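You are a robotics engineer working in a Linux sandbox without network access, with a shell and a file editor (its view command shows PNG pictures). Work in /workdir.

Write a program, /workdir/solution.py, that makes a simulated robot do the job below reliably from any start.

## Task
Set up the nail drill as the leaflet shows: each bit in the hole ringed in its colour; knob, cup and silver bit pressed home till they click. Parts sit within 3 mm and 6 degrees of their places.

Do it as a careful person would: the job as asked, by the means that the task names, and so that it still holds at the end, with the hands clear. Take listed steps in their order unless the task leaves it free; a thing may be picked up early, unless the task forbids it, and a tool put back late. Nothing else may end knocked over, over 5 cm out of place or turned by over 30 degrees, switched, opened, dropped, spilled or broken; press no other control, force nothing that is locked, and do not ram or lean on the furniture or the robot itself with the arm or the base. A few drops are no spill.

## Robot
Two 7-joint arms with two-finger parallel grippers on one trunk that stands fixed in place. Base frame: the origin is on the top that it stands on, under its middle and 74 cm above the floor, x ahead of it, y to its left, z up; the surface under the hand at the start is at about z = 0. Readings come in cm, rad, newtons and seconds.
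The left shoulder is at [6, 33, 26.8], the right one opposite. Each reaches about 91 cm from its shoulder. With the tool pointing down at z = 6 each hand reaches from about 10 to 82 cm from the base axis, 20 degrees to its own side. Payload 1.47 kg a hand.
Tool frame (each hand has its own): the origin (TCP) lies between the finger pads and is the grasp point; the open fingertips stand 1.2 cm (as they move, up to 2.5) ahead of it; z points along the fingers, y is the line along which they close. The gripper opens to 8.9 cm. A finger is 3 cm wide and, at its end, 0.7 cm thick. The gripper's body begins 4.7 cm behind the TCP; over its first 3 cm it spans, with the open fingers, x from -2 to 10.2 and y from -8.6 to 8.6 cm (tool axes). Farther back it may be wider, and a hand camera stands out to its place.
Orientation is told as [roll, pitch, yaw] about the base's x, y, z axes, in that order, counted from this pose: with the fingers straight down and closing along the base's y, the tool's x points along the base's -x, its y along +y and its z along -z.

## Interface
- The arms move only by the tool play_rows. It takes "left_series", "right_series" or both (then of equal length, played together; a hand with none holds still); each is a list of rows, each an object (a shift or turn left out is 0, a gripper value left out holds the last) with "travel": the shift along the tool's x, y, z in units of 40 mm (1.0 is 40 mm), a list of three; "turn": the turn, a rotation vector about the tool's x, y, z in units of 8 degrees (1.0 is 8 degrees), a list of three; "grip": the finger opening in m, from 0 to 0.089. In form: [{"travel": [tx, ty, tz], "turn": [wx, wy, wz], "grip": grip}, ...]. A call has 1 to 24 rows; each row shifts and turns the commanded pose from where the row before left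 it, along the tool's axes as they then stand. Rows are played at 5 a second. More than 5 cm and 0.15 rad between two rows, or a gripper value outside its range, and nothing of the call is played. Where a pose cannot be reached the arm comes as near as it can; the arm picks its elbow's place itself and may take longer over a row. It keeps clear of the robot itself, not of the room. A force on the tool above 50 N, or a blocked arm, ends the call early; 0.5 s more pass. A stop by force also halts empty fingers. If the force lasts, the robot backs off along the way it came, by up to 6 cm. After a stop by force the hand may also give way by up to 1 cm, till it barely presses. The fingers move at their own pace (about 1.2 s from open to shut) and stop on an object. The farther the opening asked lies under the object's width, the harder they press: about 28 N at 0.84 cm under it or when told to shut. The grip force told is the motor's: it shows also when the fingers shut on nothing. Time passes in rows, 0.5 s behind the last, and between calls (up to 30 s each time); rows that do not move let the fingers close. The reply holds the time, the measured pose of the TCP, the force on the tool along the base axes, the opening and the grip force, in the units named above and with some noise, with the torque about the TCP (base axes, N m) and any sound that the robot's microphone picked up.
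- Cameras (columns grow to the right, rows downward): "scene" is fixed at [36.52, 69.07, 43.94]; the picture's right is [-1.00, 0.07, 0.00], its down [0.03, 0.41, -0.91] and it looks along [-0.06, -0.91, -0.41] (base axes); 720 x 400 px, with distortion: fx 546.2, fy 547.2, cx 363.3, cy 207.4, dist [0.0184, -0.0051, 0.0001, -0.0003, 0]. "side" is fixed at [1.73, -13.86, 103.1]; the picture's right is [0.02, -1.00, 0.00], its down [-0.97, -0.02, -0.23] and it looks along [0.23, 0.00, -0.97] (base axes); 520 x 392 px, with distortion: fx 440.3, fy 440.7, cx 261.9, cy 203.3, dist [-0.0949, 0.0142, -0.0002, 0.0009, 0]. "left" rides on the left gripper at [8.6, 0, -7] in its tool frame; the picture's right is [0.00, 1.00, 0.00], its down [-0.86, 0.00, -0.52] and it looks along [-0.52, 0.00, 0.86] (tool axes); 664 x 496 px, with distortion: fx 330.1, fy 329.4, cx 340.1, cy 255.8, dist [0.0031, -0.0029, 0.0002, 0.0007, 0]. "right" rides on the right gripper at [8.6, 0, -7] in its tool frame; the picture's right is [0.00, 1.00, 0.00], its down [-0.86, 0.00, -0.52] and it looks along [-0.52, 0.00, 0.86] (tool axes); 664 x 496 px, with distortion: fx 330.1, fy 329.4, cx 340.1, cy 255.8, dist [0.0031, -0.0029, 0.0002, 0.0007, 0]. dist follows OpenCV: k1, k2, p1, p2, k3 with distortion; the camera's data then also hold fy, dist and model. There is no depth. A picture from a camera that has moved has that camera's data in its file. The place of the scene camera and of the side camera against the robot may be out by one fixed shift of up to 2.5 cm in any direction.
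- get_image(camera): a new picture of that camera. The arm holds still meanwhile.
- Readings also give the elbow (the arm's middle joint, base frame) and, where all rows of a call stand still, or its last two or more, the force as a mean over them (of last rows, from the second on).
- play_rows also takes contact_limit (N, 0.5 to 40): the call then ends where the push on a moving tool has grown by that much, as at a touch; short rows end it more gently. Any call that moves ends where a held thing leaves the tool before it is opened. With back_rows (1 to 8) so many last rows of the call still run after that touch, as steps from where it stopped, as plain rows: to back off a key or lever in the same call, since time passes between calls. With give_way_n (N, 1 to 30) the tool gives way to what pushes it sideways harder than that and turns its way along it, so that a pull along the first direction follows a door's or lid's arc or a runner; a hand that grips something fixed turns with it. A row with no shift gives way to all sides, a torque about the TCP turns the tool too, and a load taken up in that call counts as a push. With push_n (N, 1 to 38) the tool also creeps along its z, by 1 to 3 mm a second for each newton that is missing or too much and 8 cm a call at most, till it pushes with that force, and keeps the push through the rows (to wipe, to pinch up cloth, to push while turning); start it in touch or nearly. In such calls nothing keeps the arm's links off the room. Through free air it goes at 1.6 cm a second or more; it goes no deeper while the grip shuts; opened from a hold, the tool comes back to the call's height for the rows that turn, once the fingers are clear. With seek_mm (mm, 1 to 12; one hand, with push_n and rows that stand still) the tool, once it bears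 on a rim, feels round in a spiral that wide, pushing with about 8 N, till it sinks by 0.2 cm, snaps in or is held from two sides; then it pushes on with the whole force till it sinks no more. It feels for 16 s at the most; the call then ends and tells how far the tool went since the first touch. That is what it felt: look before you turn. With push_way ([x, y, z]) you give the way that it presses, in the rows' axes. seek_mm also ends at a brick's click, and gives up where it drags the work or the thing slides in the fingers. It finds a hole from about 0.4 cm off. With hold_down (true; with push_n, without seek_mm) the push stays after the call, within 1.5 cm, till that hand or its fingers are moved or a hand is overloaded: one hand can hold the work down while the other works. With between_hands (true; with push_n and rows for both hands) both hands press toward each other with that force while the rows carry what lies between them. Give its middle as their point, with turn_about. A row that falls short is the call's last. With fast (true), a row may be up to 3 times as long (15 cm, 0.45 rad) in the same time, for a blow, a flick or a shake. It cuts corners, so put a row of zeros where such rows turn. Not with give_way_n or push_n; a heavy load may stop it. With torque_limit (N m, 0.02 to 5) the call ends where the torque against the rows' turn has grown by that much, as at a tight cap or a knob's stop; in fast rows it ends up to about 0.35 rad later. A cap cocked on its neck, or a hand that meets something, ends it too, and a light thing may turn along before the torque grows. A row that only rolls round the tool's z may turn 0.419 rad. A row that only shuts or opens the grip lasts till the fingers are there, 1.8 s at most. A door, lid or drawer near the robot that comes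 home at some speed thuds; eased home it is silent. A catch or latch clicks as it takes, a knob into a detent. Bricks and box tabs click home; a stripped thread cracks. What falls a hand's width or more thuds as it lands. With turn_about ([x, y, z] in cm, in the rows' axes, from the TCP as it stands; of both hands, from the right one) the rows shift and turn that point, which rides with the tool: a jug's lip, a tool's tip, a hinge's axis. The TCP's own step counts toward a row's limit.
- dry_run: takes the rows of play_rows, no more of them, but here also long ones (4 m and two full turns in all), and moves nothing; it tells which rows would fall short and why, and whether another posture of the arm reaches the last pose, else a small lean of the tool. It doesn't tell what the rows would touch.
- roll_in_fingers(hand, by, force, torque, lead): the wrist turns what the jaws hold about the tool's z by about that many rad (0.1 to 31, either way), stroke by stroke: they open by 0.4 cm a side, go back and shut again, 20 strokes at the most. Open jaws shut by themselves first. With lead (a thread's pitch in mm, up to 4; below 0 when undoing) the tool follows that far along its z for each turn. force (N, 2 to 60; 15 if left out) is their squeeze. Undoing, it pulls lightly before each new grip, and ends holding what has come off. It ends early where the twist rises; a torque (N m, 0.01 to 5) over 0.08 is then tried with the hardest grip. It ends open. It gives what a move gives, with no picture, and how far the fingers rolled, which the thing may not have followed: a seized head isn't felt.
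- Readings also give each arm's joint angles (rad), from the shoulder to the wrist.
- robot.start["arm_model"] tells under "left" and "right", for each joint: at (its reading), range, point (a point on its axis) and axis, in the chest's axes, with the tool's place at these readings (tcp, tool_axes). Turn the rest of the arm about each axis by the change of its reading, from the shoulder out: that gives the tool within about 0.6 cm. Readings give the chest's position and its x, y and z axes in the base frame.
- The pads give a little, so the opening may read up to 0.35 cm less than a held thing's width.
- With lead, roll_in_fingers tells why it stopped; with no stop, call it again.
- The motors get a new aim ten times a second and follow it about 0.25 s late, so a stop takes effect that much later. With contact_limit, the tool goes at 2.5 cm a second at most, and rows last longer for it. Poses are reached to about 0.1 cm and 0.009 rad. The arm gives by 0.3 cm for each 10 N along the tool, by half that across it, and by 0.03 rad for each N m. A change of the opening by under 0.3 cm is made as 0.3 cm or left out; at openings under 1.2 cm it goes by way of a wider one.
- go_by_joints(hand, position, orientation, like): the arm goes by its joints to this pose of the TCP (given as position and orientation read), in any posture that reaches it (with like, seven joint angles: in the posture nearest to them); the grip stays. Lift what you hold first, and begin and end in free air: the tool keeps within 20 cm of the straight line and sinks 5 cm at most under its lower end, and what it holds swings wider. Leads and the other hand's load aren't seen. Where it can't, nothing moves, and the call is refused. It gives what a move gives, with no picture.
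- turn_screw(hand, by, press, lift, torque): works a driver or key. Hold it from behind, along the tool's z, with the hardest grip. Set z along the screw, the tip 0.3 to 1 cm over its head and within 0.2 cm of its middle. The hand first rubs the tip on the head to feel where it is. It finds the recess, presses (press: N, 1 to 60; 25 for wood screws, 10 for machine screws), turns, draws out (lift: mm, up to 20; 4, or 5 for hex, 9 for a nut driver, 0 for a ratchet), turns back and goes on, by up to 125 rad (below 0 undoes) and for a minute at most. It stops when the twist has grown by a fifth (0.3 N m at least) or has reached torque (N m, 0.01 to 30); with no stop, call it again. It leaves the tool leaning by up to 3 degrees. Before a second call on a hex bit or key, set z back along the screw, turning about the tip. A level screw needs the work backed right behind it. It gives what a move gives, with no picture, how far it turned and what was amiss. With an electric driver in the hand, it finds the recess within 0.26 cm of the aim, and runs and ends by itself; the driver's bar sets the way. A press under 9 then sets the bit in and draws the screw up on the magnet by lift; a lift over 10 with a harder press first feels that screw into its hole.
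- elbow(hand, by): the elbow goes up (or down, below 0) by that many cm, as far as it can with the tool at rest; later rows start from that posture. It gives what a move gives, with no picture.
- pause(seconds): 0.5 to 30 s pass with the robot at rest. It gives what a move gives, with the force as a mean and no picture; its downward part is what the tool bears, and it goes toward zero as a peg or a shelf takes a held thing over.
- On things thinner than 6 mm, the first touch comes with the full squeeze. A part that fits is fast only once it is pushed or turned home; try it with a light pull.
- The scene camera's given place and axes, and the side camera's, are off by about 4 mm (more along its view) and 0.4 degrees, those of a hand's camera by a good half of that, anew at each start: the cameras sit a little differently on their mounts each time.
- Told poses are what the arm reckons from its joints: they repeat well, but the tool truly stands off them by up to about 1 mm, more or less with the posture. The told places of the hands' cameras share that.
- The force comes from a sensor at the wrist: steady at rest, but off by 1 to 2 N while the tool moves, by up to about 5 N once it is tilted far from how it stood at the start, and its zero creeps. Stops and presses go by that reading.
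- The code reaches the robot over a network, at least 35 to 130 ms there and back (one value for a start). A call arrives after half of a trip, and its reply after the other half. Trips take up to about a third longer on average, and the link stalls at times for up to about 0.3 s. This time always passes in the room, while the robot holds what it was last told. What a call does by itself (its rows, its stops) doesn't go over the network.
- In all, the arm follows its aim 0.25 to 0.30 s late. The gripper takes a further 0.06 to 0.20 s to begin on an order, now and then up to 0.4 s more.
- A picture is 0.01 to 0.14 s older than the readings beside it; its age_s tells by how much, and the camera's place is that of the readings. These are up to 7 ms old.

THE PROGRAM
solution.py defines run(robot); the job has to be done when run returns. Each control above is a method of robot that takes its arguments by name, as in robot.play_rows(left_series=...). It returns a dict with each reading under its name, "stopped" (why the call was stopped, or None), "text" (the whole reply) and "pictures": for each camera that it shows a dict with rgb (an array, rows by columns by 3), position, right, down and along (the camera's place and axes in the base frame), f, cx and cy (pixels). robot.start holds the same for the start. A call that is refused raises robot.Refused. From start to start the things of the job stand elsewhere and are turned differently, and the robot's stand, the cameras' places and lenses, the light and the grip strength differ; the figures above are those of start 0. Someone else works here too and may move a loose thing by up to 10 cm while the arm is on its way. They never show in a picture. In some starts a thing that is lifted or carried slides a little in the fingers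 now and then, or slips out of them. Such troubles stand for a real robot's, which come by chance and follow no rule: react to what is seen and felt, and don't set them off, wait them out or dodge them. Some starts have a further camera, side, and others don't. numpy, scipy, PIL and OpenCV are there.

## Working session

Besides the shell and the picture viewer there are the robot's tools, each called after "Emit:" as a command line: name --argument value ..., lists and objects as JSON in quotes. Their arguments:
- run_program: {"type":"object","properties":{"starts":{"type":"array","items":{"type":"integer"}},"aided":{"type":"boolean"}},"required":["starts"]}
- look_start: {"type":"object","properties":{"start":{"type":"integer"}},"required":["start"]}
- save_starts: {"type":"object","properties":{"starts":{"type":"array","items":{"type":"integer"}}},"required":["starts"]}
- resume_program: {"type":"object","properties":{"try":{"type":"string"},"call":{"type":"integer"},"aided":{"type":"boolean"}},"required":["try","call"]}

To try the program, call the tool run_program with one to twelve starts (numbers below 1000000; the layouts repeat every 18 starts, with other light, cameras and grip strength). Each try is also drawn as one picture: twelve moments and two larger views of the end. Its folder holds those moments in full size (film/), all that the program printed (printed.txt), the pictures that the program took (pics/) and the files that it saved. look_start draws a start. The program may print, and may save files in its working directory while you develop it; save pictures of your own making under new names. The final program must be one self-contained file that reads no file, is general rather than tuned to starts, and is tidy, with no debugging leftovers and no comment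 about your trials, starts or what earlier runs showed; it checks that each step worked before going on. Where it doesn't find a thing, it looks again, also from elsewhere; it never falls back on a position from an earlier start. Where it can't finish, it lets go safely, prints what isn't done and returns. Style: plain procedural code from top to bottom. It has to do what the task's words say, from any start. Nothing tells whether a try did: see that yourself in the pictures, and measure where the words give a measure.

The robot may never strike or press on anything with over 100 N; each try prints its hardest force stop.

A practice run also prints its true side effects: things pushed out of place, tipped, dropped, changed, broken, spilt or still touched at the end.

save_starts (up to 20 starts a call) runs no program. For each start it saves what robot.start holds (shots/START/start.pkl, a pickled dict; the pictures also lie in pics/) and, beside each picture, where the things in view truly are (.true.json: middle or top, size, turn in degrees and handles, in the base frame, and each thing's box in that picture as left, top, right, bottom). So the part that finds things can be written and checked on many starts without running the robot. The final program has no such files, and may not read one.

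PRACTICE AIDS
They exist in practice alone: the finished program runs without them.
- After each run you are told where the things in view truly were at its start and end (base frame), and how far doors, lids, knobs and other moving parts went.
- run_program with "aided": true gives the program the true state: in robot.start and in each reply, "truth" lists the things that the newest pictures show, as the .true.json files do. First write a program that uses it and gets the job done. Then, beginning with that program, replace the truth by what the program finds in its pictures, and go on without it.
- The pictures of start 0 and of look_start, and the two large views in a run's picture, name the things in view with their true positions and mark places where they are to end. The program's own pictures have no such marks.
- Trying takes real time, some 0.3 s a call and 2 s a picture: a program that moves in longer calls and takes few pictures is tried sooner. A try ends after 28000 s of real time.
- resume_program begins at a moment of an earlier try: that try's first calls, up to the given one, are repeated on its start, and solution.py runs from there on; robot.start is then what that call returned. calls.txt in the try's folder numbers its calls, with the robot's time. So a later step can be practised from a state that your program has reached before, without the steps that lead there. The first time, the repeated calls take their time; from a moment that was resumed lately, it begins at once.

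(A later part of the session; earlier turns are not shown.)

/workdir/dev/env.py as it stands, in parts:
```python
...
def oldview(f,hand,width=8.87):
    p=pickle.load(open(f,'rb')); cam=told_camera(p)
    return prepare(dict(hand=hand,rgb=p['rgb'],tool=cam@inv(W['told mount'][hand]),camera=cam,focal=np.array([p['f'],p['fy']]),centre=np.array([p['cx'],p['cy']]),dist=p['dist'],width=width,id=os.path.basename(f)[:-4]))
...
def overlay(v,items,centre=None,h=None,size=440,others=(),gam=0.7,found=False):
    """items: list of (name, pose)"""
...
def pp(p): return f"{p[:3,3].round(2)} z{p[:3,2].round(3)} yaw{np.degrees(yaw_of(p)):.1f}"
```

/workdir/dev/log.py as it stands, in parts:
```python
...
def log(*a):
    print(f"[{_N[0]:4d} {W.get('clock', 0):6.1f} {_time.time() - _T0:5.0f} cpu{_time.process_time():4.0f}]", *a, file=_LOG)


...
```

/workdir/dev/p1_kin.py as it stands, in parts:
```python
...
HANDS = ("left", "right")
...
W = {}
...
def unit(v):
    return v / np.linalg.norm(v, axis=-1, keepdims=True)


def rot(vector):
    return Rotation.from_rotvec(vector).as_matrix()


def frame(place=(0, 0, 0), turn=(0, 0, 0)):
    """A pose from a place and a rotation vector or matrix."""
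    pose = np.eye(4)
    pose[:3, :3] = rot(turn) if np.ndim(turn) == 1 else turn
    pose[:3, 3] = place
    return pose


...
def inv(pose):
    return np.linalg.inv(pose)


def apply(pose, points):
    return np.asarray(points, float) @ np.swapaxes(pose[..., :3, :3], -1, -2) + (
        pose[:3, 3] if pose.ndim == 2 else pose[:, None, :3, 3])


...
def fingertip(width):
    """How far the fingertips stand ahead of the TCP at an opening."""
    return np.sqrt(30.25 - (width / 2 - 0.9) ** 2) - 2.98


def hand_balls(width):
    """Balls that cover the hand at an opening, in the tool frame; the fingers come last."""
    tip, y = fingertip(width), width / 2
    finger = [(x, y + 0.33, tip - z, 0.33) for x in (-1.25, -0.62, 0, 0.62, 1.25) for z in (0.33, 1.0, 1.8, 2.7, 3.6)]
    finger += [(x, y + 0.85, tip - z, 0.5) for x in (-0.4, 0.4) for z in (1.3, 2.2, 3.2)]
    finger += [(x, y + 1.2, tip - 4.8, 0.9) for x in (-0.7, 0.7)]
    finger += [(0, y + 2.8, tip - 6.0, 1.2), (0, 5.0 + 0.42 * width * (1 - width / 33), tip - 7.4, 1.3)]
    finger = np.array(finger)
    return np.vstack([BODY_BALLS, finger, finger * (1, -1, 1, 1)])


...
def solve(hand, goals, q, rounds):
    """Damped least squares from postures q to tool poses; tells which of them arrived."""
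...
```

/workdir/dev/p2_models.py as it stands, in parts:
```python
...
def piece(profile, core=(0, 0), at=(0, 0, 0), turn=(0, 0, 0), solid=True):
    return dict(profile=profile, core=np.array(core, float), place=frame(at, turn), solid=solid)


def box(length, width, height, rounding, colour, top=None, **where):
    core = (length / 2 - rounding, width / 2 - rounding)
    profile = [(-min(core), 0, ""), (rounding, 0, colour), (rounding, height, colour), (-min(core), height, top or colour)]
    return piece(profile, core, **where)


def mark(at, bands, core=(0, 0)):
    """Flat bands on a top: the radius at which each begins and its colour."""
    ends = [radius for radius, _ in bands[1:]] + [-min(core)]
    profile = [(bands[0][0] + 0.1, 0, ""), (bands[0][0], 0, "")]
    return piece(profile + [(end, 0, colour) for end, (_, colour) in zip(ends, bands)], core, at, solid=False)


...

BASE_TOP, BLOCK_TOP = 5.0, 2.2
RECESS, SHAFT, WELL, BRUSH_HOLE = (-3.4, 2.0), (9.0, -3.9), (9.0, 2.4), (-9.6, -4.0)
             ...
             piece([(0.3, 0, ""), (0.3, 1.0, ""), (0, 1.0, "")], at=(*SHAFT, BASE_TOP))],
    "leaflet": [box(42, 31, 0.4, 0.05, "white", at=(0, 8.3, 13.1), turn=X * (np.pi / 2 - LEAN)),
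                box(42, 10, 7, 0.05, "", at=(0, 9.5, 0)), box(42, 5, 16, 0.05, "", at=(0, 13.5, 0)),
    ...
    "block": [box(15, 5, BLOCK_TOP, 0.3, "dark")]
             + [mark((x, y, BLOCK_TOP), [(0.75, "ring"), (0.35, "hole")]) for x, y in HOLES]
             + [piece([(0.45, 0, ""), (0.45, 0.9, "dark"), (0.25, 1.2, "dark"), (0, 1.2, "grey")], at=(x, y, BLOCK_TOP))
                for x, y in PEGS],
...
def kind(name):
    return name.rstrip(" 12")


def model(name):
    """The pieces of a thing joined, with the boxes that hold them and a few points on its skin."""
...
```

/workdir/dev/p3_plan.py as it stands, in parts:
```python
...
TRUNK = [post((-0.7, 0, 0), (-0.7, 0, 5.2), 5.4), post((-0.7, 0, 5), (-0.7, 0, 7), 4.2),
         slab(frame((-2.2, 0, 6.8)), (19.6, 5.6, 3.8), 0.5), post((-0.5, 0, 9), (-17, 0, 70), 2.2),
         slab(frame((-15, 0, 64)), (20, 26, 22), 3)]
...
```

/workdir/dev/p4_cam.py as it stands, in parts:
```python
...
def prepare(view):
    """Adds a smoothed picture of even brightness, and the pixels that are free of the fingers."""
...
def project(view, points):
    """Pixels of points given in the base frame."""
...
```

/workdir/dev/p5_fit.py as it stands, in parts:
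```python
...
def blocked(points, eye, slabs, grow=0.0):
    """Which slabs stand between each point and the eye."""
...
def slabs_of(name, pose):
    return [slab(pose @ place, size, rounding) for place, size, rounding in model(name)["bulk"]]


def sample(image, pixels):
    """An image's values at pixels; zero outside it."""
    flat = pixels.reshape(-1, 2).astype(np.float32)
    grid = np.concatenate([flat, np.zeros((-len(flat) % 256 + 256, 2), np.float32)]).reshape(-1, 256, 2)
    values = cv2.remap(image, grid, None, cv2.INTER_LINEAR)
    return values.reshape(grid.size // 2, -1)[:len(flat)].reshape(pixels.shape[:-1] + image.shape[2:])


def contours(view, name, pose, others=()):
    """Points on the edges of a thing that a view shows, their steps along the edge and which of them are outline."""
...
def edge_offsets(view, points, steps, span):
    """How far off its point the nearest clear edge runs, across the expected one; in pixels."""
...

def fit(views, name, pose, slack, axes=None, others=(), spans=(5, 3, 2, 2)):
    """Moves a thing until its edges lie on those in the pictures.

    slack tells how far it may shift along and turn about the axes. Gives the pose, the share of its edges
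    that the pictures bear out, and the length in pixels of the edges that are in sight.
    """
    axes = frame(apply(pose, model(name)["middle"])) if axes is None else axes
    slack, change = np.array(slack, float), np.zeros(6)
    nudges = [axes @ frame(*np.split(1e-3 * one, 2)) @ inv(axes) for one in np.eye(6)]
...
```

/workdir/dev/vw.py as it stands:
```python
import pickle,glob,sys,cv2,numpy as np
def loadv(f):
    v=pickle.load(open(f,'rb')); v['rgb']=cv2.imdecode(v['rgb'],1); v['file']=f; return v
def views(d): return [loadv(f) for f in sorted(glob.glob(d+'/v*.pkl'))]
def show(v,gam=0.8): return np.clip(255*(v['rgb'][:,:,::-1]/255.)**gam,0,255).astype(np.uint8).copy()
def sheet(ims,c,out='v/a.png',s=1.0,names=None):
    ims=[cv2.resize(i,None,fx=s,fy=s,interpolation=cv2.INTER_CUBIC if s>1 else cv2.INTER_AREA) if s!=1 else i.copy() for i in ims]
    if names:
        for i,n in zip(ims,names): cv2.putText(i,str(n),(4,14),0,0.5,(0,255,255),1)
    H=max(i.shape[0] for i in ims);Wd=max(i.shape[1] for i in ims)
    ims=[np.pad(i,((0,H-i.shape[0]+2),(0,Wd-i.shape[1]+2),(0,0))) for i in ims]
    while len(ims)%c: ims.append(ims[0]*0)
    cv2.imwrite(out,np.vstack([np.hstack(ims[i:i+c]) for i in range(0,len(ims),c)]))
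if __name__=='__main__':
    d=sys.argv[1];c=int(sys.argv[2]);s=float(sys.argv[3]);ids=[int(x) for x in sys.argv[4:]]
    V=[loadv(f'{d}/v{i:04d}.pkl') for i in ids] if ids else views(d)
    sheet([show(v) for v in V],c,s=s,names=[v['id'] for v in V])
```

View /workdir/v/a.png

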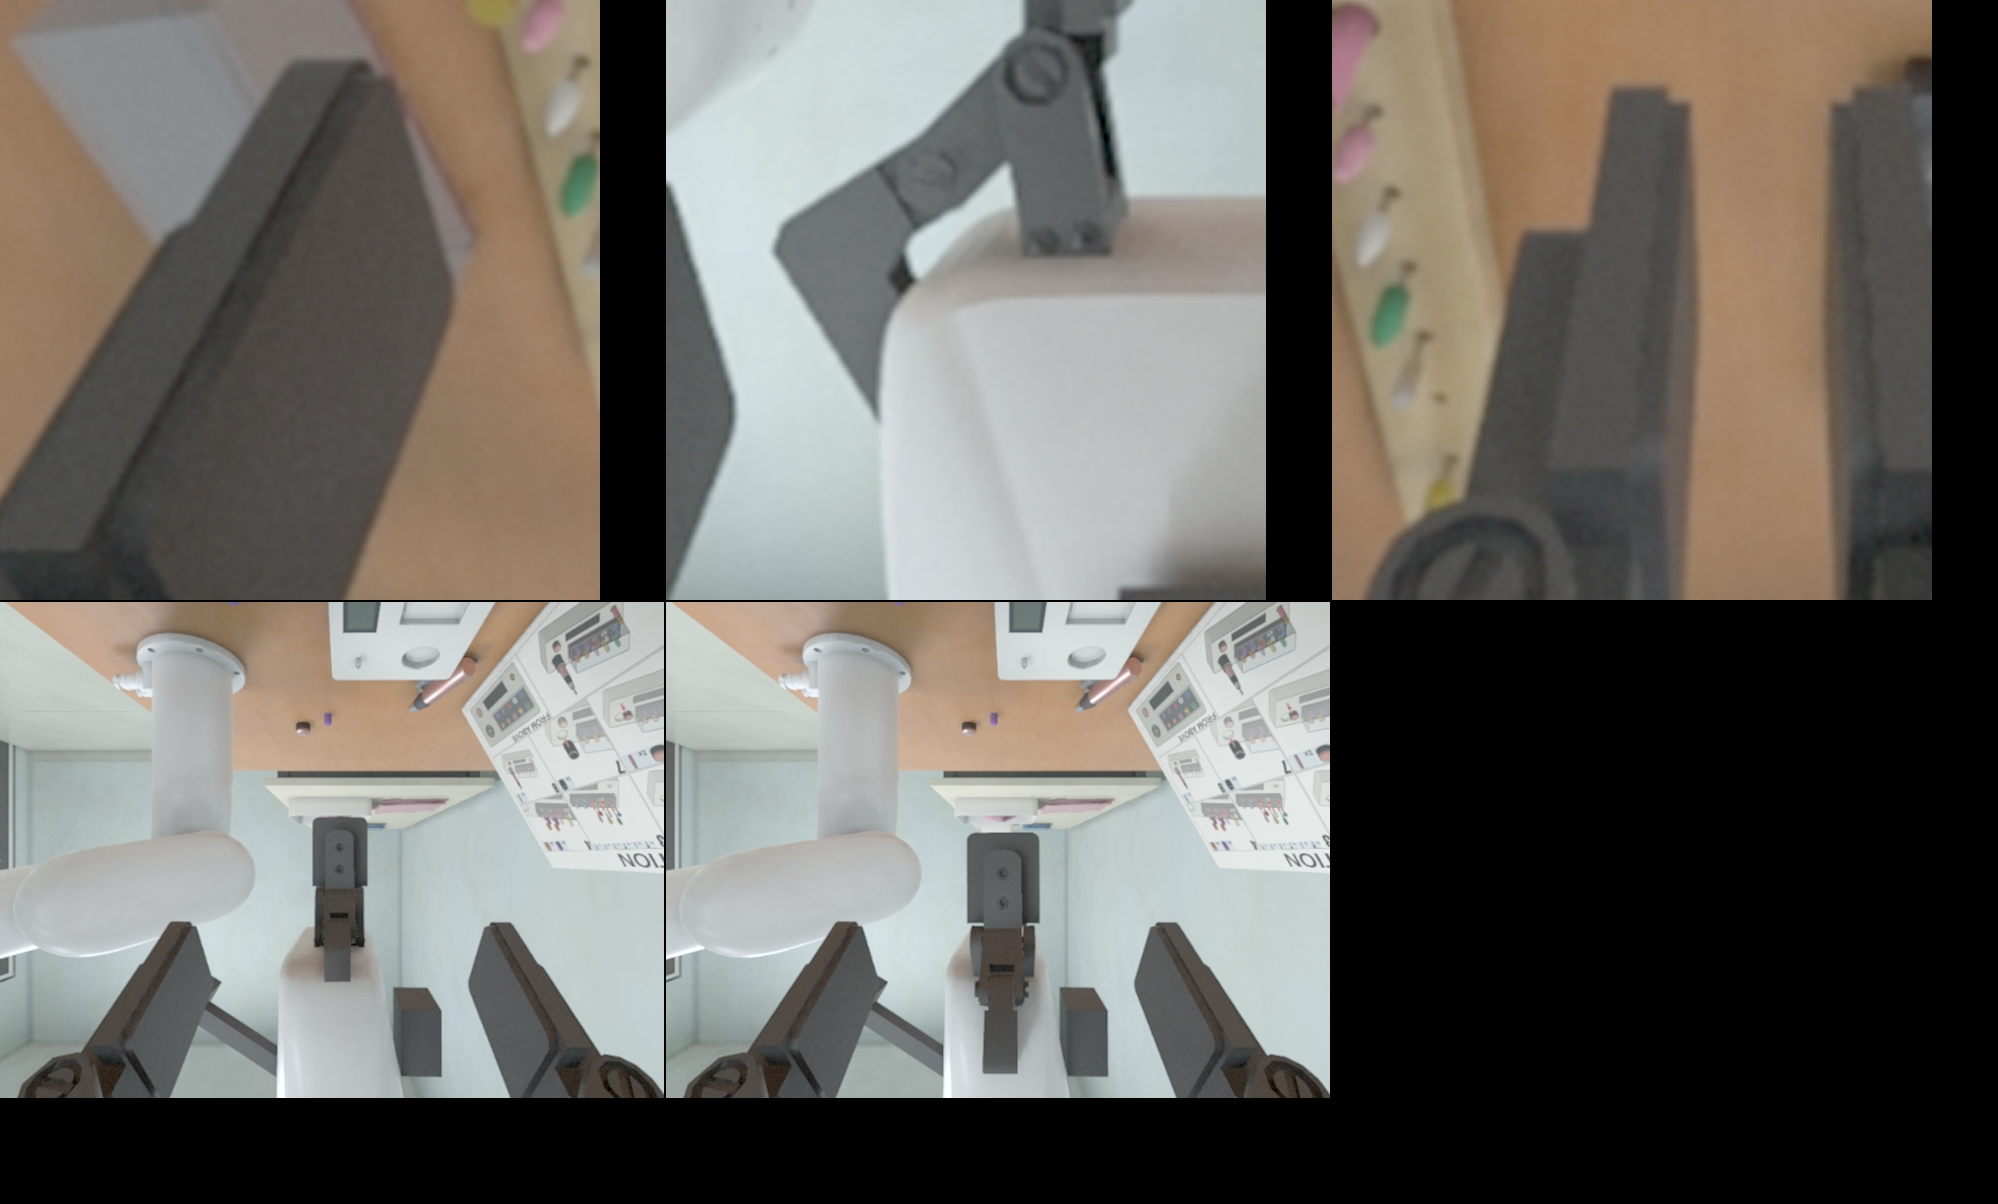

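```bash
cd /workdir; python - <<'E'
s=open('/workdir/dev/p5_fit.py').read()
a=s.index('def fit(')
s=s[:a]+'''def align(sights, slack, axes, others=(), spans=(5, 3, 2, 2)):
    """The one motion that lays the edges of things on those in the pictures.

    Each sight is a view, a name and a pose; slack tells how far they may shift along and turn about the axes.
    Also gives the share of the edges that the pictures bear out, and their length in pixels.
    """
    slack, change, motion = np.array(slack, float), np.zeros(6), np.eye(4)
    nudges = [axes @ frame(*np.split(1e-3 * one, 2)) @ inv(axes) for one in np.eye(6)]
    for span in spans:
        rows, misses, weights, borne, total = [np.zeros((0, 6))], [], [], 0, 0
        for view, name, pose in sights:
            pose = motion @ pose
            local, steps, _ = contours(view, name, pose, others)
            if len(local):
                points = apply(pose, local)
                pixels, across, offset, clear, length = edge_offsets(view, points, steps @ pose[:3, :3].T, span)
                rows.append(np.column_stack([np.sum((project(view, apply(nudge, points)) - pixels) * across, 1) * 1e3
                                             for nudge in nudges]) * slack)
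                misses += list(offset)
                weights += list(clear * length / 2)
                borne += np.sum(length * clear * (np.abs(offset) < 1.3))
                total += length.sum()
        rows, misses, step = np.vstack(rows), np.array(misses), np.zeros(6)
        for scale in (span / 2, span / 3, span / 4):
            weight = np.array(weights) / (1 + ((misses - rows @ step) / scale) ** 2)
            step = np.linalg.solve(rows.T @ (rows * weight[:, None]) + np.eye(6), rows.T @ (weight * misses) - change)
        change += step
        motion = axes @ frame(*np.split(change * slack, 2)) @ inv(axes)
    return motion, borne / max(total, 1), total


def fit(views, name, pose, slack, axes=None, **options):
    """A thing's pose bettered by its edges; the slack counts about its middle and along the base's axes."""
    axes = frame(apply(pose, model(name)["middle"])) if axes is None else axes
    motion, borne, total = align([(view, name, pose) for view in views], slack, axes, **options)
    return motion @ pose, borne, total
'''
open('/workdir/dev/p5_fit.py','w').write(s)
s=open('/workdir/dev/p1_kin.py').read()
s=s.replace('''def hand_balls(width):''','''def finger_poses(width):
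    """The two fingers in the tool frame: the origin at the pad's tip, y along the finger and z outward."""
    return [frame((0, side * width / 2, fingertip(width)), np.column_stack([-side * X, Z, side * Y])) for side in (-1, 1)]


def hand_balls(width):''')
open('/workdir/dev/p1_kin.py','w').write(s)
E
cat > dev/ba.py <<'E'
from env import *
import scipy.linalg
def bundle(P,sig,build,sights,spans=(8,5,3,2,2,2),poses={},pose_sig={},view_sig=(0.05,0.003),mount_sig=(0.25,0.0045)):
    """sights: (view, name, pose_fn(P, poses)->pose, world?)"""
    keys=list(P); x0={k:P[k] for k in keys}
    X={('p',k):0.0 for k in keys}; S={('p',k):sig.get(k,0.5) for k in keys}
    def add(tag,s):
        for i in range(6): X[(tag,i)]=0.0; S[(tag,i)]=s[i]
    for k in poses: add(('o',k),pose_sig.get(k,(1,1,1e-4,1e-5,1e-5,0.1)))
    for v,n,pf,world in sights:
        add(('m',v['cam']),[mount_sig[0]]*3+[mount_sig[1]]*3)
        if world: add(('v',id(v)),[view_sig[0]]*3+[view_sig[1]]*3)
        v.setdefault('cam0',v['camera'].copy())
    K=list(X); idx={k:i for i,k in enumerate(K)}; x=np.zeros(len(K)); s=np.array([S[k] for k in K])
    def tw(x,tag): i=idx[(tag,0)]; return frame(x[i:i+3],x[i+3:i+6])
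    def state(x):
        p={k:x0[k]+x[idx[('p',k)]] for k in keys}; o={k:poses[k]@tw(x,('o',k)) for k in poses}; return p,o
    def setcam(x,v,world):
        t=v['tool']@tw(x,('v',id(v))) if world else v['tool']
        v['camera']=t@inv(v['tool'])@v['cam0']@tw(x,('m',v['cam']))
    def models(p):
        SHAPES.update(build(p)); W['models']={}
        return {n:model(n) for n in build(p)}
    for span in spans:
        p,o=state(x)
        dm={}
        for k in keys:
            q=dict(p);q[k]+=1e-4;dm[k]=(q,models(q))
        M=models(p)
        A=[];b=[];w=[]
        for v,n,pf,world in sights:
            setcam(x,v,world); pose=pf(p,o,v); m=model(n)
            loc,st,ol=contours(v,n,pose)
            if n=='finger':
                k=ol&(loc[:,1]>-3.2);loc,st=loc[k],st[k]
            if len(loc)<3: continue
            ii=np.array([np.flatnonzero((m['edge']==l).all(1))[0] for l in loc])
            pix,ac,off,cl,ln=edge_offsets(v,apply(pose,loc),st@pose[:3,:3].T,span)
            J=np.zeros((len(loc),len(K)))
            for k in keys:
                q,mm=dm[k]
                e=mm[n]['edge'] if n in mm else m['edge']
                if e.shape!=m['edge'].shape: print('topology',k); continue
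                J[:,idx[('p',k)]]=np.sum((project(v,apply(pf(q,o,v),e[ii]))-pix)*ac,1)*1e4
            for tag in [('m',v['cam'])]+([('v',id(v))]+[('o',k) for k in poses if v.get('run','') in k] if world else []):
                for i in range(6):
                    y=x.copy();y[idx[(tag,i)]]+=1e-4; setcam(y,v,world)
                    J[:,idx[(tag,i)]]=np.sum((project(v,apply(pf(p,state(y)[1],v),loc))-pix)*ac,1)*1e4
            setcam(x,v,world)
            A.append(J*s);b.append(off);w.append(cl*ln/4)
        A=np.vstack(A);b=np.concatenate(b);w=np.concatenate(w);d=np.zeros(len(K))
        for sc in (span/2,span/3,span/4):
            ww=w/(1+((b-A@d)/sc)**2); H=A.T@(A*ww[:,None])+np.eye(len(K))
            d=np.linalg.solve(H,A.T@(ww*b)-x/s)
        x+=d*s
    sd=np.sqrt(np.diag(np.linalg.inv(H)))*s
    p,o=state(x); models(p)
    for v,n,pf,world in sights: setcam(x,v,world)
    print('rms',np.sqrt(np.sum(ww*(b-A@d)**2)/ww.sum()),' '.join(f"{k}={p[k]:.3f}({sd[idx[('p',k)]]:.3f})" for k in keys))
    mounts={k[0][1]:x[idx[k]:idx[k]+6] for k in K if k[0][0]=='m' and k[1]==0}
    vs={k[0][1]:x[idx[k]:idx[k]+6] for k in K if k[0][0]=='v' and k[1]==0}
    return p,o,mounts,vs
E
cat > dev/t3.py <<'E'
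from ba import *
def V(n,h,run='004',w=8.87):
    v=oldview(f'runs/{run}_start0/{n}.pkl',h,w);v['cam']=h;return v
P=dict(L=25.31,Wd=13.01,r=0.61,H=5.001,dx=-0.8,dy=-3.9,dl=5.54,dw=1.47,rx=-3.8,ry=2.0,rl=7.55,rw=2.5,wx=8.6,wy=2.4,wr=1.88,bx=-10.0,by=-4.0,br=0.7,sx=8.6,sy=-3.9,sh=1.01,sr=0.301,
 kL=15.01,kW=5.01,kH=2.201,kr=0.301,px=2.9,py=1.5,ox=0.0,rr=0.75,ri=0.35,pr=0.44,ph=1.2,pt=0.25,pc=0.91,
 fw=3.2,fr=0.35,ft=0.45,pw=3.0,prr=0.3,pth=0.2,pin=0.1,bw=1.7,bt=0.65,be=0.8,brr=0.6,tz=0.0,fy=0.0,arm=5.5,piv=0.9)
def build(p):
    g=type('g',(),p)
    holes=[(g.ox+i*g.px,s*g.py) for s in (1,-1) for i in (-2,-1,0)];pegs=[(g.ox+i*g.px,s*g.py) for s in (1,-1) for i in (1,2)]
    return {"base":[box(g.L,g.Wd,g.H,g.r,"shade","white"),mark((g.dx,g.dy,g.H),[(0.01,"dark")],(g.dl,g.dw)),mark((g.rx,g.ry,g.H),[(0.1,"shade")],(g.rl,g.rw)),
      mark((g.wx,g.wy,g.H),[(g.wr,"shade")]),mark((g.bx,g.by,g.H),[(g.br,"dark")]),piece([(g.sr,0,""),(g.sr,g.sh,"a"),(0,g.sh,"b")],at=(g.sx,g.sy,g.H))],
      "block":[box(g.kL,g.kW,g.kH,g.kr,"dark")]+[mark((x,y,g.kH),[(g.rr,"ring"),(g.ri,"hole")]) for x,y in holes]+[piece([(g.pr,0,""),(g.pr,g.pc,"dark"),(g.pt,g.ph,"dark"),(0,g.ph,"grey")],at=(x,y,g.kH)) for x,y in pegs],
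      "finger":[box(g.pw,3.8,g.pth,g.prr,"dark",at=(0,-1.9-g.pin,0)),box(g.fw,4.0,g.ft,g.fr,"dark",at=(0,-2,g.pth)),box(g.bw,4.5,g.bt,g.brr,"dark",at=(0,-2.25-g.be,g.pth+g.ft))]}
def fpose(side):
    def f(p,o,v):
        w=v['width'];return v['tool']@frame((0,side*(w/2+p['fy']),np.sqrt(p['arm']**2-(w/2-p['piv'])**2)-p['arm']+2.52+p['tz']),np.column_stack([-side*X,Z,side*Y]))
    return f
S=[]
BV=[V(n,'right') for n in ('base_top','base_a','base_b','base_c','base_d','hp_top','hp_b')]+[V(n,'right','005',w) for n,w in(('fing_r0.089',8.87),)]
KV=[V(n,'left') for n in ('block_top','block_a','block_b')]
for v in BV: S.append((v,'base',lambda p,o,v:o['base'],True))
for v in KV: S.append((v,'block',lambda p,o,v:o['block'],True))
FV=[V(n,h) for n,h in (('knob_a','right'),('red_a','left'))]+[V(f'fing_{h[0]}{w}',h,'005',w*100) for h in ('right',) for w in (0.06,0.036,0.02)]
for v in FV:
    v['free']=np.ones_like(v['free']);v['free'][-4:]=0
    for s in (-1,1): S.append((v,'finger',fpose(s),False))
p,o,m,vs=bundle(P,dict(H=0.03,kL=0.02,kW=0.02,r=.2,kr=.1,fr=.1,prr=.1,brr=.1,pin=.05,pth=.05,fy=.03,tz=.1,arm=.2,piv=.1,pc=.1,pt=.1,pr=.1,ph=.1,sr=.05),build,S,poses=dict(base=frame((30.9,-15.1,0),-Z*np.pi/2),block=frame((19.1,13.6,0),Z*np.radians(-96))),spans=(10,8,6,4,3,2,2,2))
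print({k:pp(x) for k,x in o.items()},m); print(np.array(list(vs.values())))
ims=[overlay(v,[('base',o['base'])]) for v in BV[:3]]+[overlay(v,[('block',o['block'])]) for v in KV[:2]]+[overlay(v,[('finger',fpose(-1)(p,o,v))]) for v in (FV[0],FV[1],FV[4])]
sheet(ims,4)
E
python dev/t3.py
```

```text
rms 0.2666794992104153 L=25.013(0.037) Wd=12.992(0.021) r=0.649(0.023) H=4.946(0.018) dx=-0.784(0.013) dy=-3.873(0.009) dl=5.474(0.012) dw=1.476(0.004) rx=-3.787(0.011) ry=1.968(0.008) rl=7.470(0.013) rw=2.468(0.007) wx=8.522(0.016) wy=2.360(0.011) wr=1.844(0.006) bx=-9.986(0.019) by=-4.030(0.014) br=0.636(0.008) sx=8.623(0.026) sy=-3.286(0.027) sh=0.180(0.047) sr=0.222(0.015) kL=14.996(0.019) kW=4.989(0.010) kH=2.046(0.039) kr=0.264(0.025) px=2.913(0.005) py=1.508(0.003) ox=0.017(0.010) rr=0.760(0.003) ri=0.333(0.004) pr=0.515(0.008) ph=1.387(0.015) pt=0.366(0.006) pc=1.059(0.041) fw=3.019(0.033) fr=0.635(0.036) ft=0.516(0.010) pw=3.108(0.019) prr=0.311(0.035) pth=0.169(0.008) pin=0.270(0.018) bw=1.444(0.038) bt=0.682(0.012) be=0.523(0.069) brr=0.609(0.096) tz=0.107(0.039) fy=0.013(0.005) arm=5.434(0.133) piv=0.871(0.059)
{'base': '[ 30.54 -14.91   0.  ] z[-0.  0.  1.] yaw-90.0', 'block': '[19.15 13.51 -0.  ] z[-0. -0.  1.] yaw-96.0'} {'right': array([ 0.099, -0.211,  0.08 ,  0.003,  0.002, -0.001]), 'left': array([ 0.037,  0.002,  0.529, -0.   ,  0.   , -0.001])}
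[[ 0.036  0.026  0.016  0.001  0.001 -0.002]
 [ 0.022  0.018  0.016  0.001  0.001 -0.001]
 [ 0.047  0.017 -0.009  0.001  0.001 -0.002]
 [ 0.033 -0.087  0.013  0.     0.     0.002]
 [-0.018  0.037 -0.052 -0.     0.002  0.   ]
 [ 0.034 -0.007 -0.01  -0.002  0.001 -0.003]
 [ 0.033 -0.036  0.027  0.002 -0.002  0.   ]
 [-0.02  -0.06   0.059  0.001 -0.004 -0.001]
 [ 0.079 -0.117  0.013  0.002  0.001  0.   ]
 [ 0.069  0.034  0.008 -0.    -0.001 -0.   ]
 [ 0.055  0.03  -0.028 -0.001 -0.    -0.   ]]
```

View /workdir/v/a.png

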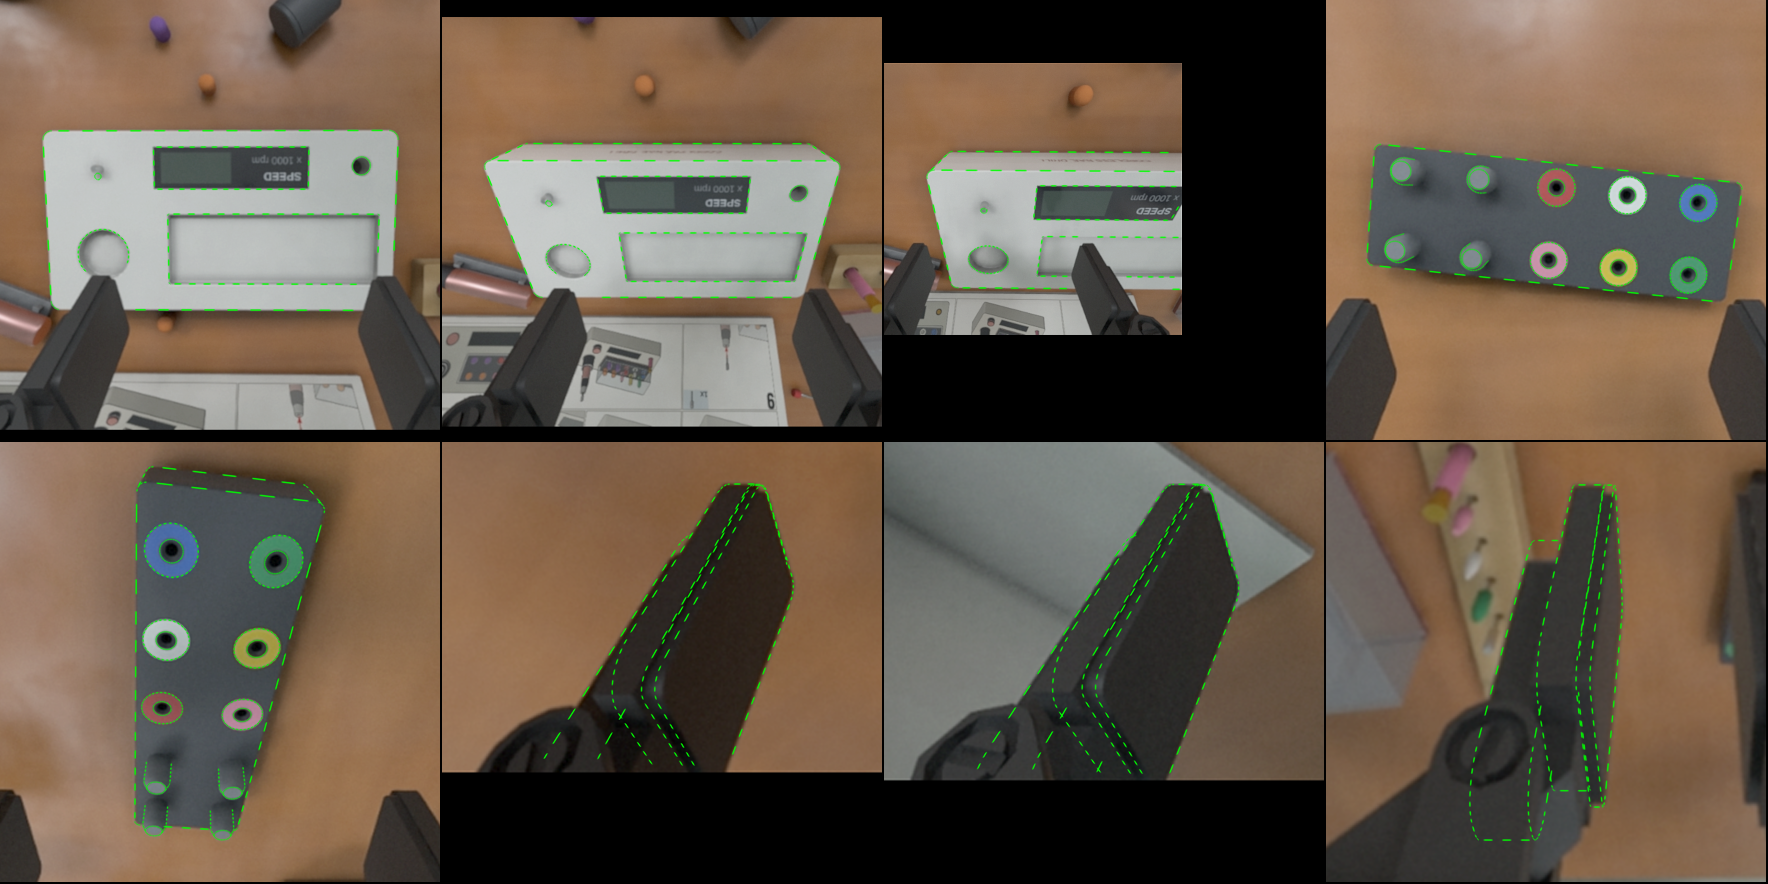

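```bash
cd /workdir; cat > dev/t4.py <<'E'
from ba import *
P=dict(fw=3.201,fr=0.301,ft=0.48,pw=2.95,prr=0.25,pth=0.2,pin=0.13,bw=1.51,bt=0.66,be=0.95,brr=0.55,tz=0.0,fy=0.0,arm=5.5,piv=0.9,x=0.0)
def build(p):
    g=type('g',(),p)
    return {"finger":[box(g.pw,3.71,g.pth,g.prr,"dark",at=(0,-1.855-g.pin,0)),box(g.fw,4.01,g.ft,g.fr,"dark",at=(0,-2.005,g.pth)),box(g.bw,4.5,g.bt,g.brr,"dark",at=(0,-2.25-g.be,g.pth+g.ft))]}
def fpose(side):
    def f(p,o,v):
        w=v['width'];return v['tool']@frame((0,side*(w/2+p['fy']),np.sqrt(p['arm']**2-(w/2-p['piv'])**2)-p['arm']+2.52+p['tz']),np.column_stack([-side*X,Z,side*Y]))
    return f
S=[];FV=[]
SHAPES.update(build(P))
for d in sorted(glob.glob('runs/008*')):
    V=views(d)
    for h in HANDS:
        vs=[v for v in V if v['hand']==h]; vs=[vs[0]]+vs[-2:]
        sights=[]
        for v in vs:
            prepare(v);v['cam']=d[-2:]+h;v['free']=np.ones_like(v['free']);v['free'][-4:]=0
            sights+=[(v,'finger',fpose(s)(P,0,v)) for s in (-1,1)]
        for v in vs:
            FV.append(v)
            for s in (-1,1): S.append((v,'finger',fpose(s),False))
p,o,m,vs=bundle(P,dict(fw=0.01,fr=.03,prr=.05,brr=.05,pin=.05,pth=.05,pw=.1,bw=.05,be=.2,fy=.03,tz=.2,arm=.2,piv=.1),build,S,spans=(14,12,8,6,4,3,2,2))
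M=np.array(list(m.values()));print(M.mean(0),M.std(0));print(M[:10])
ims=[overlay(v,[('finger',fpose(-1)(p,o,v))],size=400) for v in FV[:3]+FV[15:18]+FV[40:42]]
sheet(ims,4)
E
python dev/t4.py
```

```text
rms 0.23400509648850426 fw=3.110(0.004) fr=0.298(0.008) ft=0.669(0.002) pw=3.099(0.005) prr=0.294(0.011) pth=-0.173(0.002) pin=0.001(0.003) bw=1.431(0.010) bt=0.706(0.003) be=0.734(0.025) brr=0.527(0.038) tz=-0.103(0.050) fy=0.180(0.002) arm=5.434(0.048) piv=0.908(0.021) x=0.000(0.500)
[0.014 0.155 0.102 0.002 0.002 0.   ] [0.15  0.098 0.217 0.002 0.003 0.002]
[[-0.021  0.252  0.349  0.002  0.004  0.001]
 [-0.037  0.147  0.081  0.004  0.    -0.   ]
 [ 0.04  -0.029  0.149  0.001  0.003 -0.   ]
 [-0.168  0.144  0.371  0.001  0.    -0.004]
 [ 0.101  0.179 -0.321  0.002  0.004  0.   ]
 [-0.1    0.209 -0.14   0.004 -0.004 -0.   ]
 [-0.2    0.175 -0.103 -0.003  0.001  0.002]
 [ 0.234  0.099  0.04   0.001  0.002 -0.001]
 [-0.051  0.234  0.319  0.003 -0.001  0.001]
 [-0.233  0.132  0.161  0.004  0.003 -0.003]]
```

View /workdir/v/a.png

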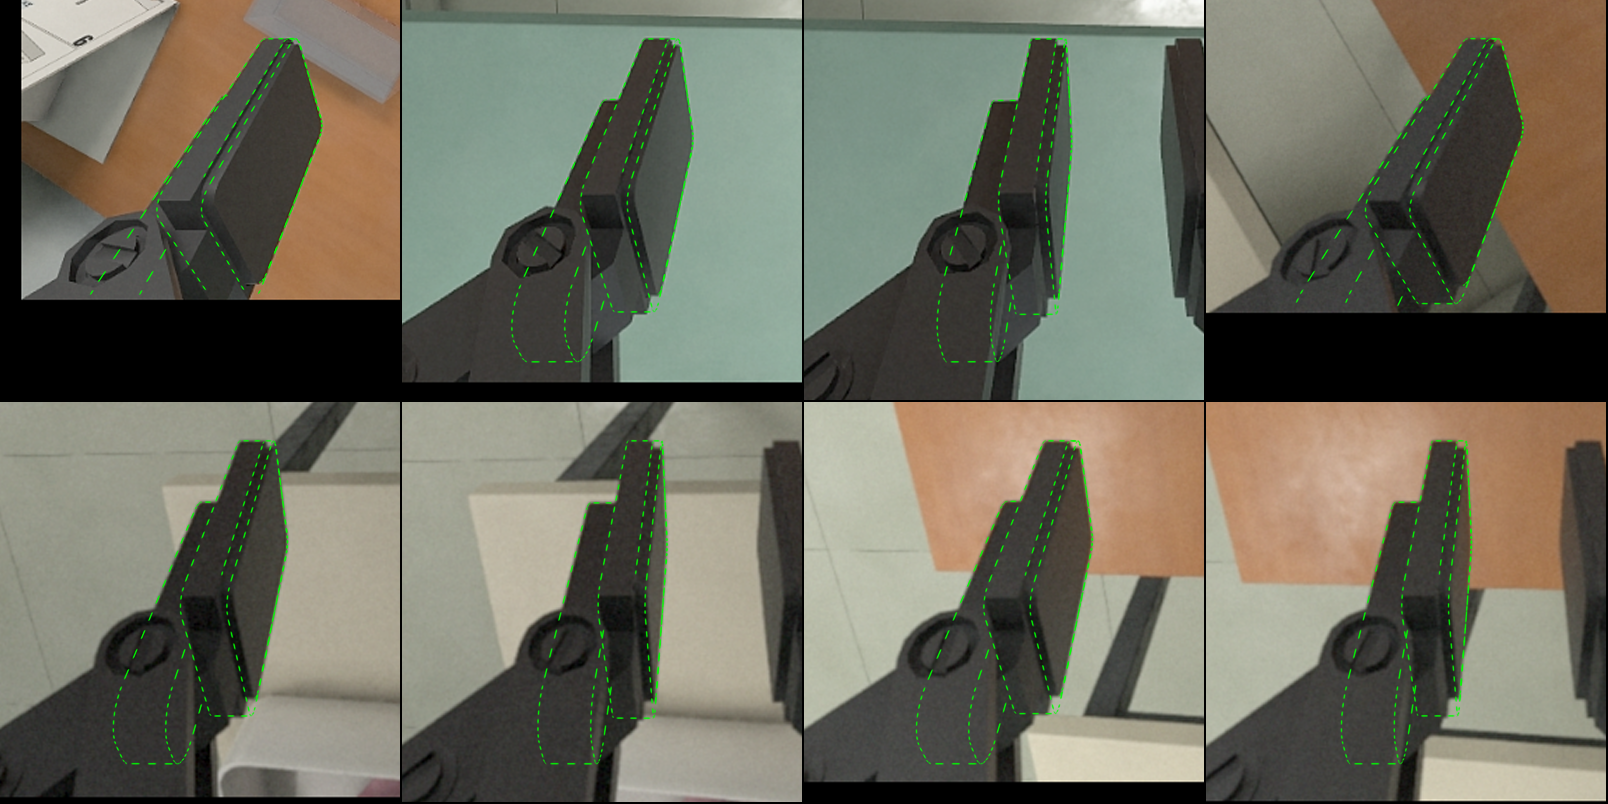

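```bash
cd /workdir; python - <<'E'
s=open('/workdir/dev/p2_models.py').read()
a=s.index('BASE_TOP, BLOCK_TOP');b=s.index('    "leaflet"')
s=s[:a]+'''BASE_TOP, BLOCK_TOP = 5.0, 2.0
RECESS, SHAFT, WELL, BRUSH_HOLE = (-3.8, 2.0), (8.55, -3.9), (8.55, 2.4), (-10.0, -4.0)
HOLES = [(x, y) for y in (1.5, -1.5) for x in (-5.8, -2.9, 0.0)]
PEGS = [(x, y) for y in (1.5, -1.5) for x in (2.9, 5.8)]
RACK_SLOTS = [-11.2 + 3.2 * i for i in range(8)]
LEAN = np.radians(32)

SHAPES = {
    "finger": [box(2.9, 3.7, 0.2, 0.25, "dark", at=(0, -1.97, 0)), box(3.1, 4, 0.48, 0.3, "dark", at=(0, -2, 0.2)),
               box(1.45, 4.5, 0.7, 0.55, "dark", at=(0, -3, 0.68))],
    "base": [box(25, 13, BASE_TOP, 0.65, "shade", "white"),
             mark((-0.8, -3.9, BASE_TOP), [(0.01, "dark")], (5.48, 1.48)),
             mark((*RECESS, BASE_TOP), [(0.1, "shade")], (7.48, 2.48)),
             mark((*WELL, BASE_TOP), [(1.85, "shade")]), mark((*BRUSH_HOLE, BASE_TOP), [(0.65, "dark")]),
             piece([(0.3, 0, ""), (0.3, 1.0, ""), (0, 1.0, "")], at=(*SHAFT, BASE_TOP))],
'''+s[b:]
s=s.replace('[(0.75, "ring"), (0.35, "hole")]','[(0.755, "ring"), (0.333, "hole")]')
s=s.replace('[(0.45, 0, ""), (0.45, 0.9, "dark"), (0.25, 1.2, "dark"), (0, 1.2, "grey")]','[(0.51, 0, ""), (0.51, 1.08, "dark"), (0.36, 1.4, "dark"), (0, 1.4, "grey")]')
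open('/workdir/dev/p2_models.py','w').write(s)
E
cat >> dev/env.py <<'E'
TN={'bit block':'block','green bullet bit':'green bit','yellow barrel bit':'yellow bit','blue ball bit':'blue bit','red drum bit':'red bit','wire brush':'brush','orange sanding sleeve':'orange sleeve','purple sanding sleeve':'purple sleeve','clear hood':'hood','drill handpiece':'handpiece','speed knob':'knob','charging cup':'cup','bit strip':'rack','pink cone bit':'pink bit','white flame bit':'white bit','handpiece rest':'rest','silver carbide bit':'silver bit','nail drill leaflet':'leaflet'}
def true_pose(x):
    n=TN[x['name']]; R=rot(Z*np.radians(x['yaw']))@rot(X*np.radians(x['tilt'] if x['tilt']>10 else 0))
    if n=='leaflet': return n,frame(x['centre'],R)@frame((0,-x['size'][1]/2,-x['size'][2]/2))
    p=frame(x['centre'],R)@frame((0,0,-x['size'][2]/2))
    if x['tilt']==0 and x['foot_top_z'][0]==0: p[2,3]=0
    return n,p
def truth_of(V):
    T={}
    for v in V:
        for x in v.get('truth') or []:
            if x['name'] not in TN: print('unknown',x);continue
            n,p=true_pose(x)
            if 'sleeve' in n:
                k=[m for m in T if m.startswith(n) and np.linalg.norm(T[m][:3,3]-p[:3,3])<1]
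                n=k[0] if k else n+' '+str(1+sum(m.startswith(n) for m in T))
            T.setdefault(n,p)
    return T
E
cat > dev/t5.py <<'E'
from env import *
from collections import defaultdict
def table_colour(v):
    c=np.log(v['rgb'][::4,::4].reshape(-1,3)+3.0)
    a,b=c[:,0]-c[:,1],c[:,1]-c[:,2]
    m=(a>0.2)&(a<0.9)&(b>0.2)&(b<1.0)&(c[:,0]>3.8)
    s=(a+b)[m]; k=(s>np.percentile(s,40))&(s<np.percentile(s,90))
    return np.median(c[m][k],0),m.mean()
D=defaultdict(list);TC=[]
ims=[]
for d in sorted(glob.glob('runs/00[78]*')):
    V=views(d);T=truth_of(V)
    for v in V:
        if v['width']<8: continue
        prepare(v); tc,share=table_colour(v)
        if share<0.1: continue
        TC.append(tc)
        f=np.log(cv2.GaussianBlur(v['rgb'].astype(np.float32),(0,0),0.6)+3)-tc.astype(np.float32)
        for n,p in T.items():
            if n=='leaflet' and len(ims)<8 and contours(v,n,p)[0].shape[0]>40 and np.random.rand()<0.3: ims.append(overlay(v,[(n,p)],centre=(332,248),h=332))
            if n=='leaflet': continue
            oth=[s for m,q in T.items() if m!=n for s in slabs_of(m,q)]+TRUNK
            q,sup,tot=fit([v],n,p,(.3,.3,.1,.01,.01,.02),others=oth,spans=(3,2))
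            if sup<0.6 or tot<15: continue
            m=model(n);P=apply(q,m['centre']);N=m['normal']@q[:3,:3].T;eye=v['camera'][:3,3]
            c=np.sum(N*unit(eye-P),1);k=(c>0.55)&~blocked(P+0.2*unit(eye-P),eye,oth).any(1)&(sample(v['free'],project(v,P))>.99)
            val=sample(f,project(v,P))
            for col in set(m['colour'][k]):
                kk=k&(m['colour']==col)
                i=np.random.choice(np.flatnonzero(kk),6,p=(m['area']*c)[kk]/(m['area']*c)[kk].sum())
                D[(kind(n),col)]+=list(val[i])
        P=np.c_[np.random.uniform(10,55,60),np.random.uniform(-45,45,60),np.zeros(60)];u=project(v,P)
        k=(sample(v['free'],u)>.99)&~blocked(P,v['camera'][:3,3],[s for m,q in T.items() for s in slabs_of(m,q)]+TRUNK).any(1)
        D[('table','')]+=list(sample(f,u[k]))
TC=np.array(TC);print('table',np.percentile(np.c_[np.exp(TC[:,0]),TC[:,0]-TC[:,1],TC[:,2]-TC[:,1]],(0,10,50,90,100),axis=0))
np.set_printoptions(precision=2)
for k in sorted(D):
    x=np.array(D[k]);F=np.c_[x.mean(1),x[:,0]-x[:,1],x[:,2]-x[:,1]]
    q=np.percentile(F,(10,50,90),axis=0).T
    print(f'{k[0]:14s}{k[1]:7s}{len(x):5d} l{q[0]} a{q[1]} b{q[2]}')
sheet(ims,4)
E
python dev/t5.py
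```

```text
table [[ 98.      0.374  -0.648]
 [109.      0.424  -0.591]
 [126.      0.459  -0.548]
 [156.9     0.494  -0.485]
 [184.      0.524  -0.442]]
block                  252 l[-0.23  0.08  0.41] a[-0.71 -0.39 -0.05] b[0.11 0.51 0.79]
block         dark     288 l[-0.68 -0.17  0.19] a[-0.53 -0.47 -0.24] b[0.45 0.52 0.56]
block         grey     258 l[0.06 0.2  0.37] a[-0.49 -0.48 -0.45] b[0.5  0.52 0.54]
block         hole     246 l[-1.15 -0.38  0.19] a[-1.03 -0.46  0.3 ] b[-0.36  0.48  1.01]
block         ring     252 l[-0.06  0.31  0.78] a[-0.87 -0.45  0.18] b[-0.07  0.51  0.91]
blue bit      blue     264 l[-0.39 -0.09  0.1 ] a[-0.87 -0.62 -0.29] b[0.64 0.97 1.08]
blue bit      steel    264 l[-0.05  0.15  0.45] a[-0.4  -0.28 -0.15] b[0.25 0.39 0.55]
brush         brass    360 l[-0.22 -0.02  0.26] a[-0.24 -0.22 -0.13] b[-0.58 -0.4  -0.19]
brush         pink     366 l[-0.42 -0.08  0.22] a[-0.22  0.01  0.19] b[-0.52  0.1   0.66]
cup           dark      42 l[-1.16 -0.59 -0.26] a[-0.5  -0.46 -0.19] b[0.29 0.52 0.55]
green bit     green    366 l[-0.61 -0.31 -0.04] a[-1.31 -1.2  -0.85] b[-0.07  0.02  0.07]
green bit     steel    366 l[-0.71 -0.41 -0.04] a[-1.29 -1.17 -0.25] b[-0.07  0.02  0.09]
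handpiece     dark     312 l[-0.9  -0.57 -0.35] a[-0.48 -0.44 -0.28] b[0.48 0.53 0.57]
handpiece     rose     396 l[-0.28  0.11  0.74] a[-0.25 -0.12  0.04] b[0.3  0.42 0.48]
handpiece     steel    282 l[-0.18  0.18  0.57] a[-0.51 -0.46 -0.33] b[0.36 0.48 0.53]
hood          clear    456 l[0.06 0.17 0.23] a[-0.43 -0.37 -0.31] b[0.42 0.47 0.51]
knob          dark     108 l[-1.34 -1.05 -0.49] a[-0.23 -0.02  0.05] b[0.03 0.3  0.45]
knob          rose     348 l[-0.07  0.13  0.72] a[-0.21 -0.13 -0.1 ] b[0.34 0.42 0.49]
orange sleeve orange   546 l[-0.48 -0.05  0.15] a[0.08 0.14 0.2 ] b[-0.24 -0.15 -0.06]
pink bit      pink     330 l[-0.08  0.33  0.52] a[-0.1   0.01  0.12] b[0.36 0.58 0.65]
pink bit      steel    318 l[-0.25  0.06  0.37] a[-0.16  0.09  0.16] b[0.19 0.6  0.65]
purple sleeve purple   564 l[-0.46 -0.02  0.17] a[-0.08 -0.05  0.02] b[0.82 1.1  1.18]
rack                   126 l[-0.19  0.06  0.34] a[-0.3  -0.24 -0.2 ] b[0.02 0.11 0.29]
rack          hole     126 l[-0.7  -0.14  0.29] a[-0.34 -0.22 -0.12] b[-0.25  0.03  0.33]
rack          wood     138 l[0.1  0.27 0.41] a[-0.28 -0.25 -0.23] b[0.08 0.14 0.21]
red bit       red      312 l[-0.59 -0.25 -0.09] a[0.25 0.58 0.67] b[0.17 0.39 0.46]
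red bit       steel    300 l[-0.23  0.15  0.49] a[-0.35 -0.26 -0.01] b[0.17 0.38 0.46]
rest                    96 l[-0.58 -0.21  0.02] a[-0.46 -0.31 -0.06] b[0.34 0.47 0.53]
rest          grey      96 l[-0.84 -0.14  0.06] a[-0.45 -0.36 -0.  ] b[0.3  0.46 0.52]
silver bit    steel    156 l[-0.16  0.18  0.54] a[-0.41 -0.29 -0.21] b[0.06 0.28 0.44]
table                 3727 l[-0.17  0.03  0.63] a[-0.45 -0.01  0.02] b[-0.05  0.04  0.45]
white bit     steel    324 l[-0.08  0.33  0.62] a[-0.43 -0.37 -0.25] b[0.13 0.39 0.45]
white bit     white    324 l[0.25 0.53 0.71] a[-0.43 -0.4  -0.35] b[0.34 0.42 0.46]
yellow bit    steel    276 l[-0.42  0.02  0.36] a[-0.32 -0.24 -0.19] b[-0.88 -0.62  0.07]
yellow bit    yellow   270 l[-0.26  0.26  0.41] a[-0.32 -0.3  -0.21] b[-0.84 -0.59 -0.3 ]
```

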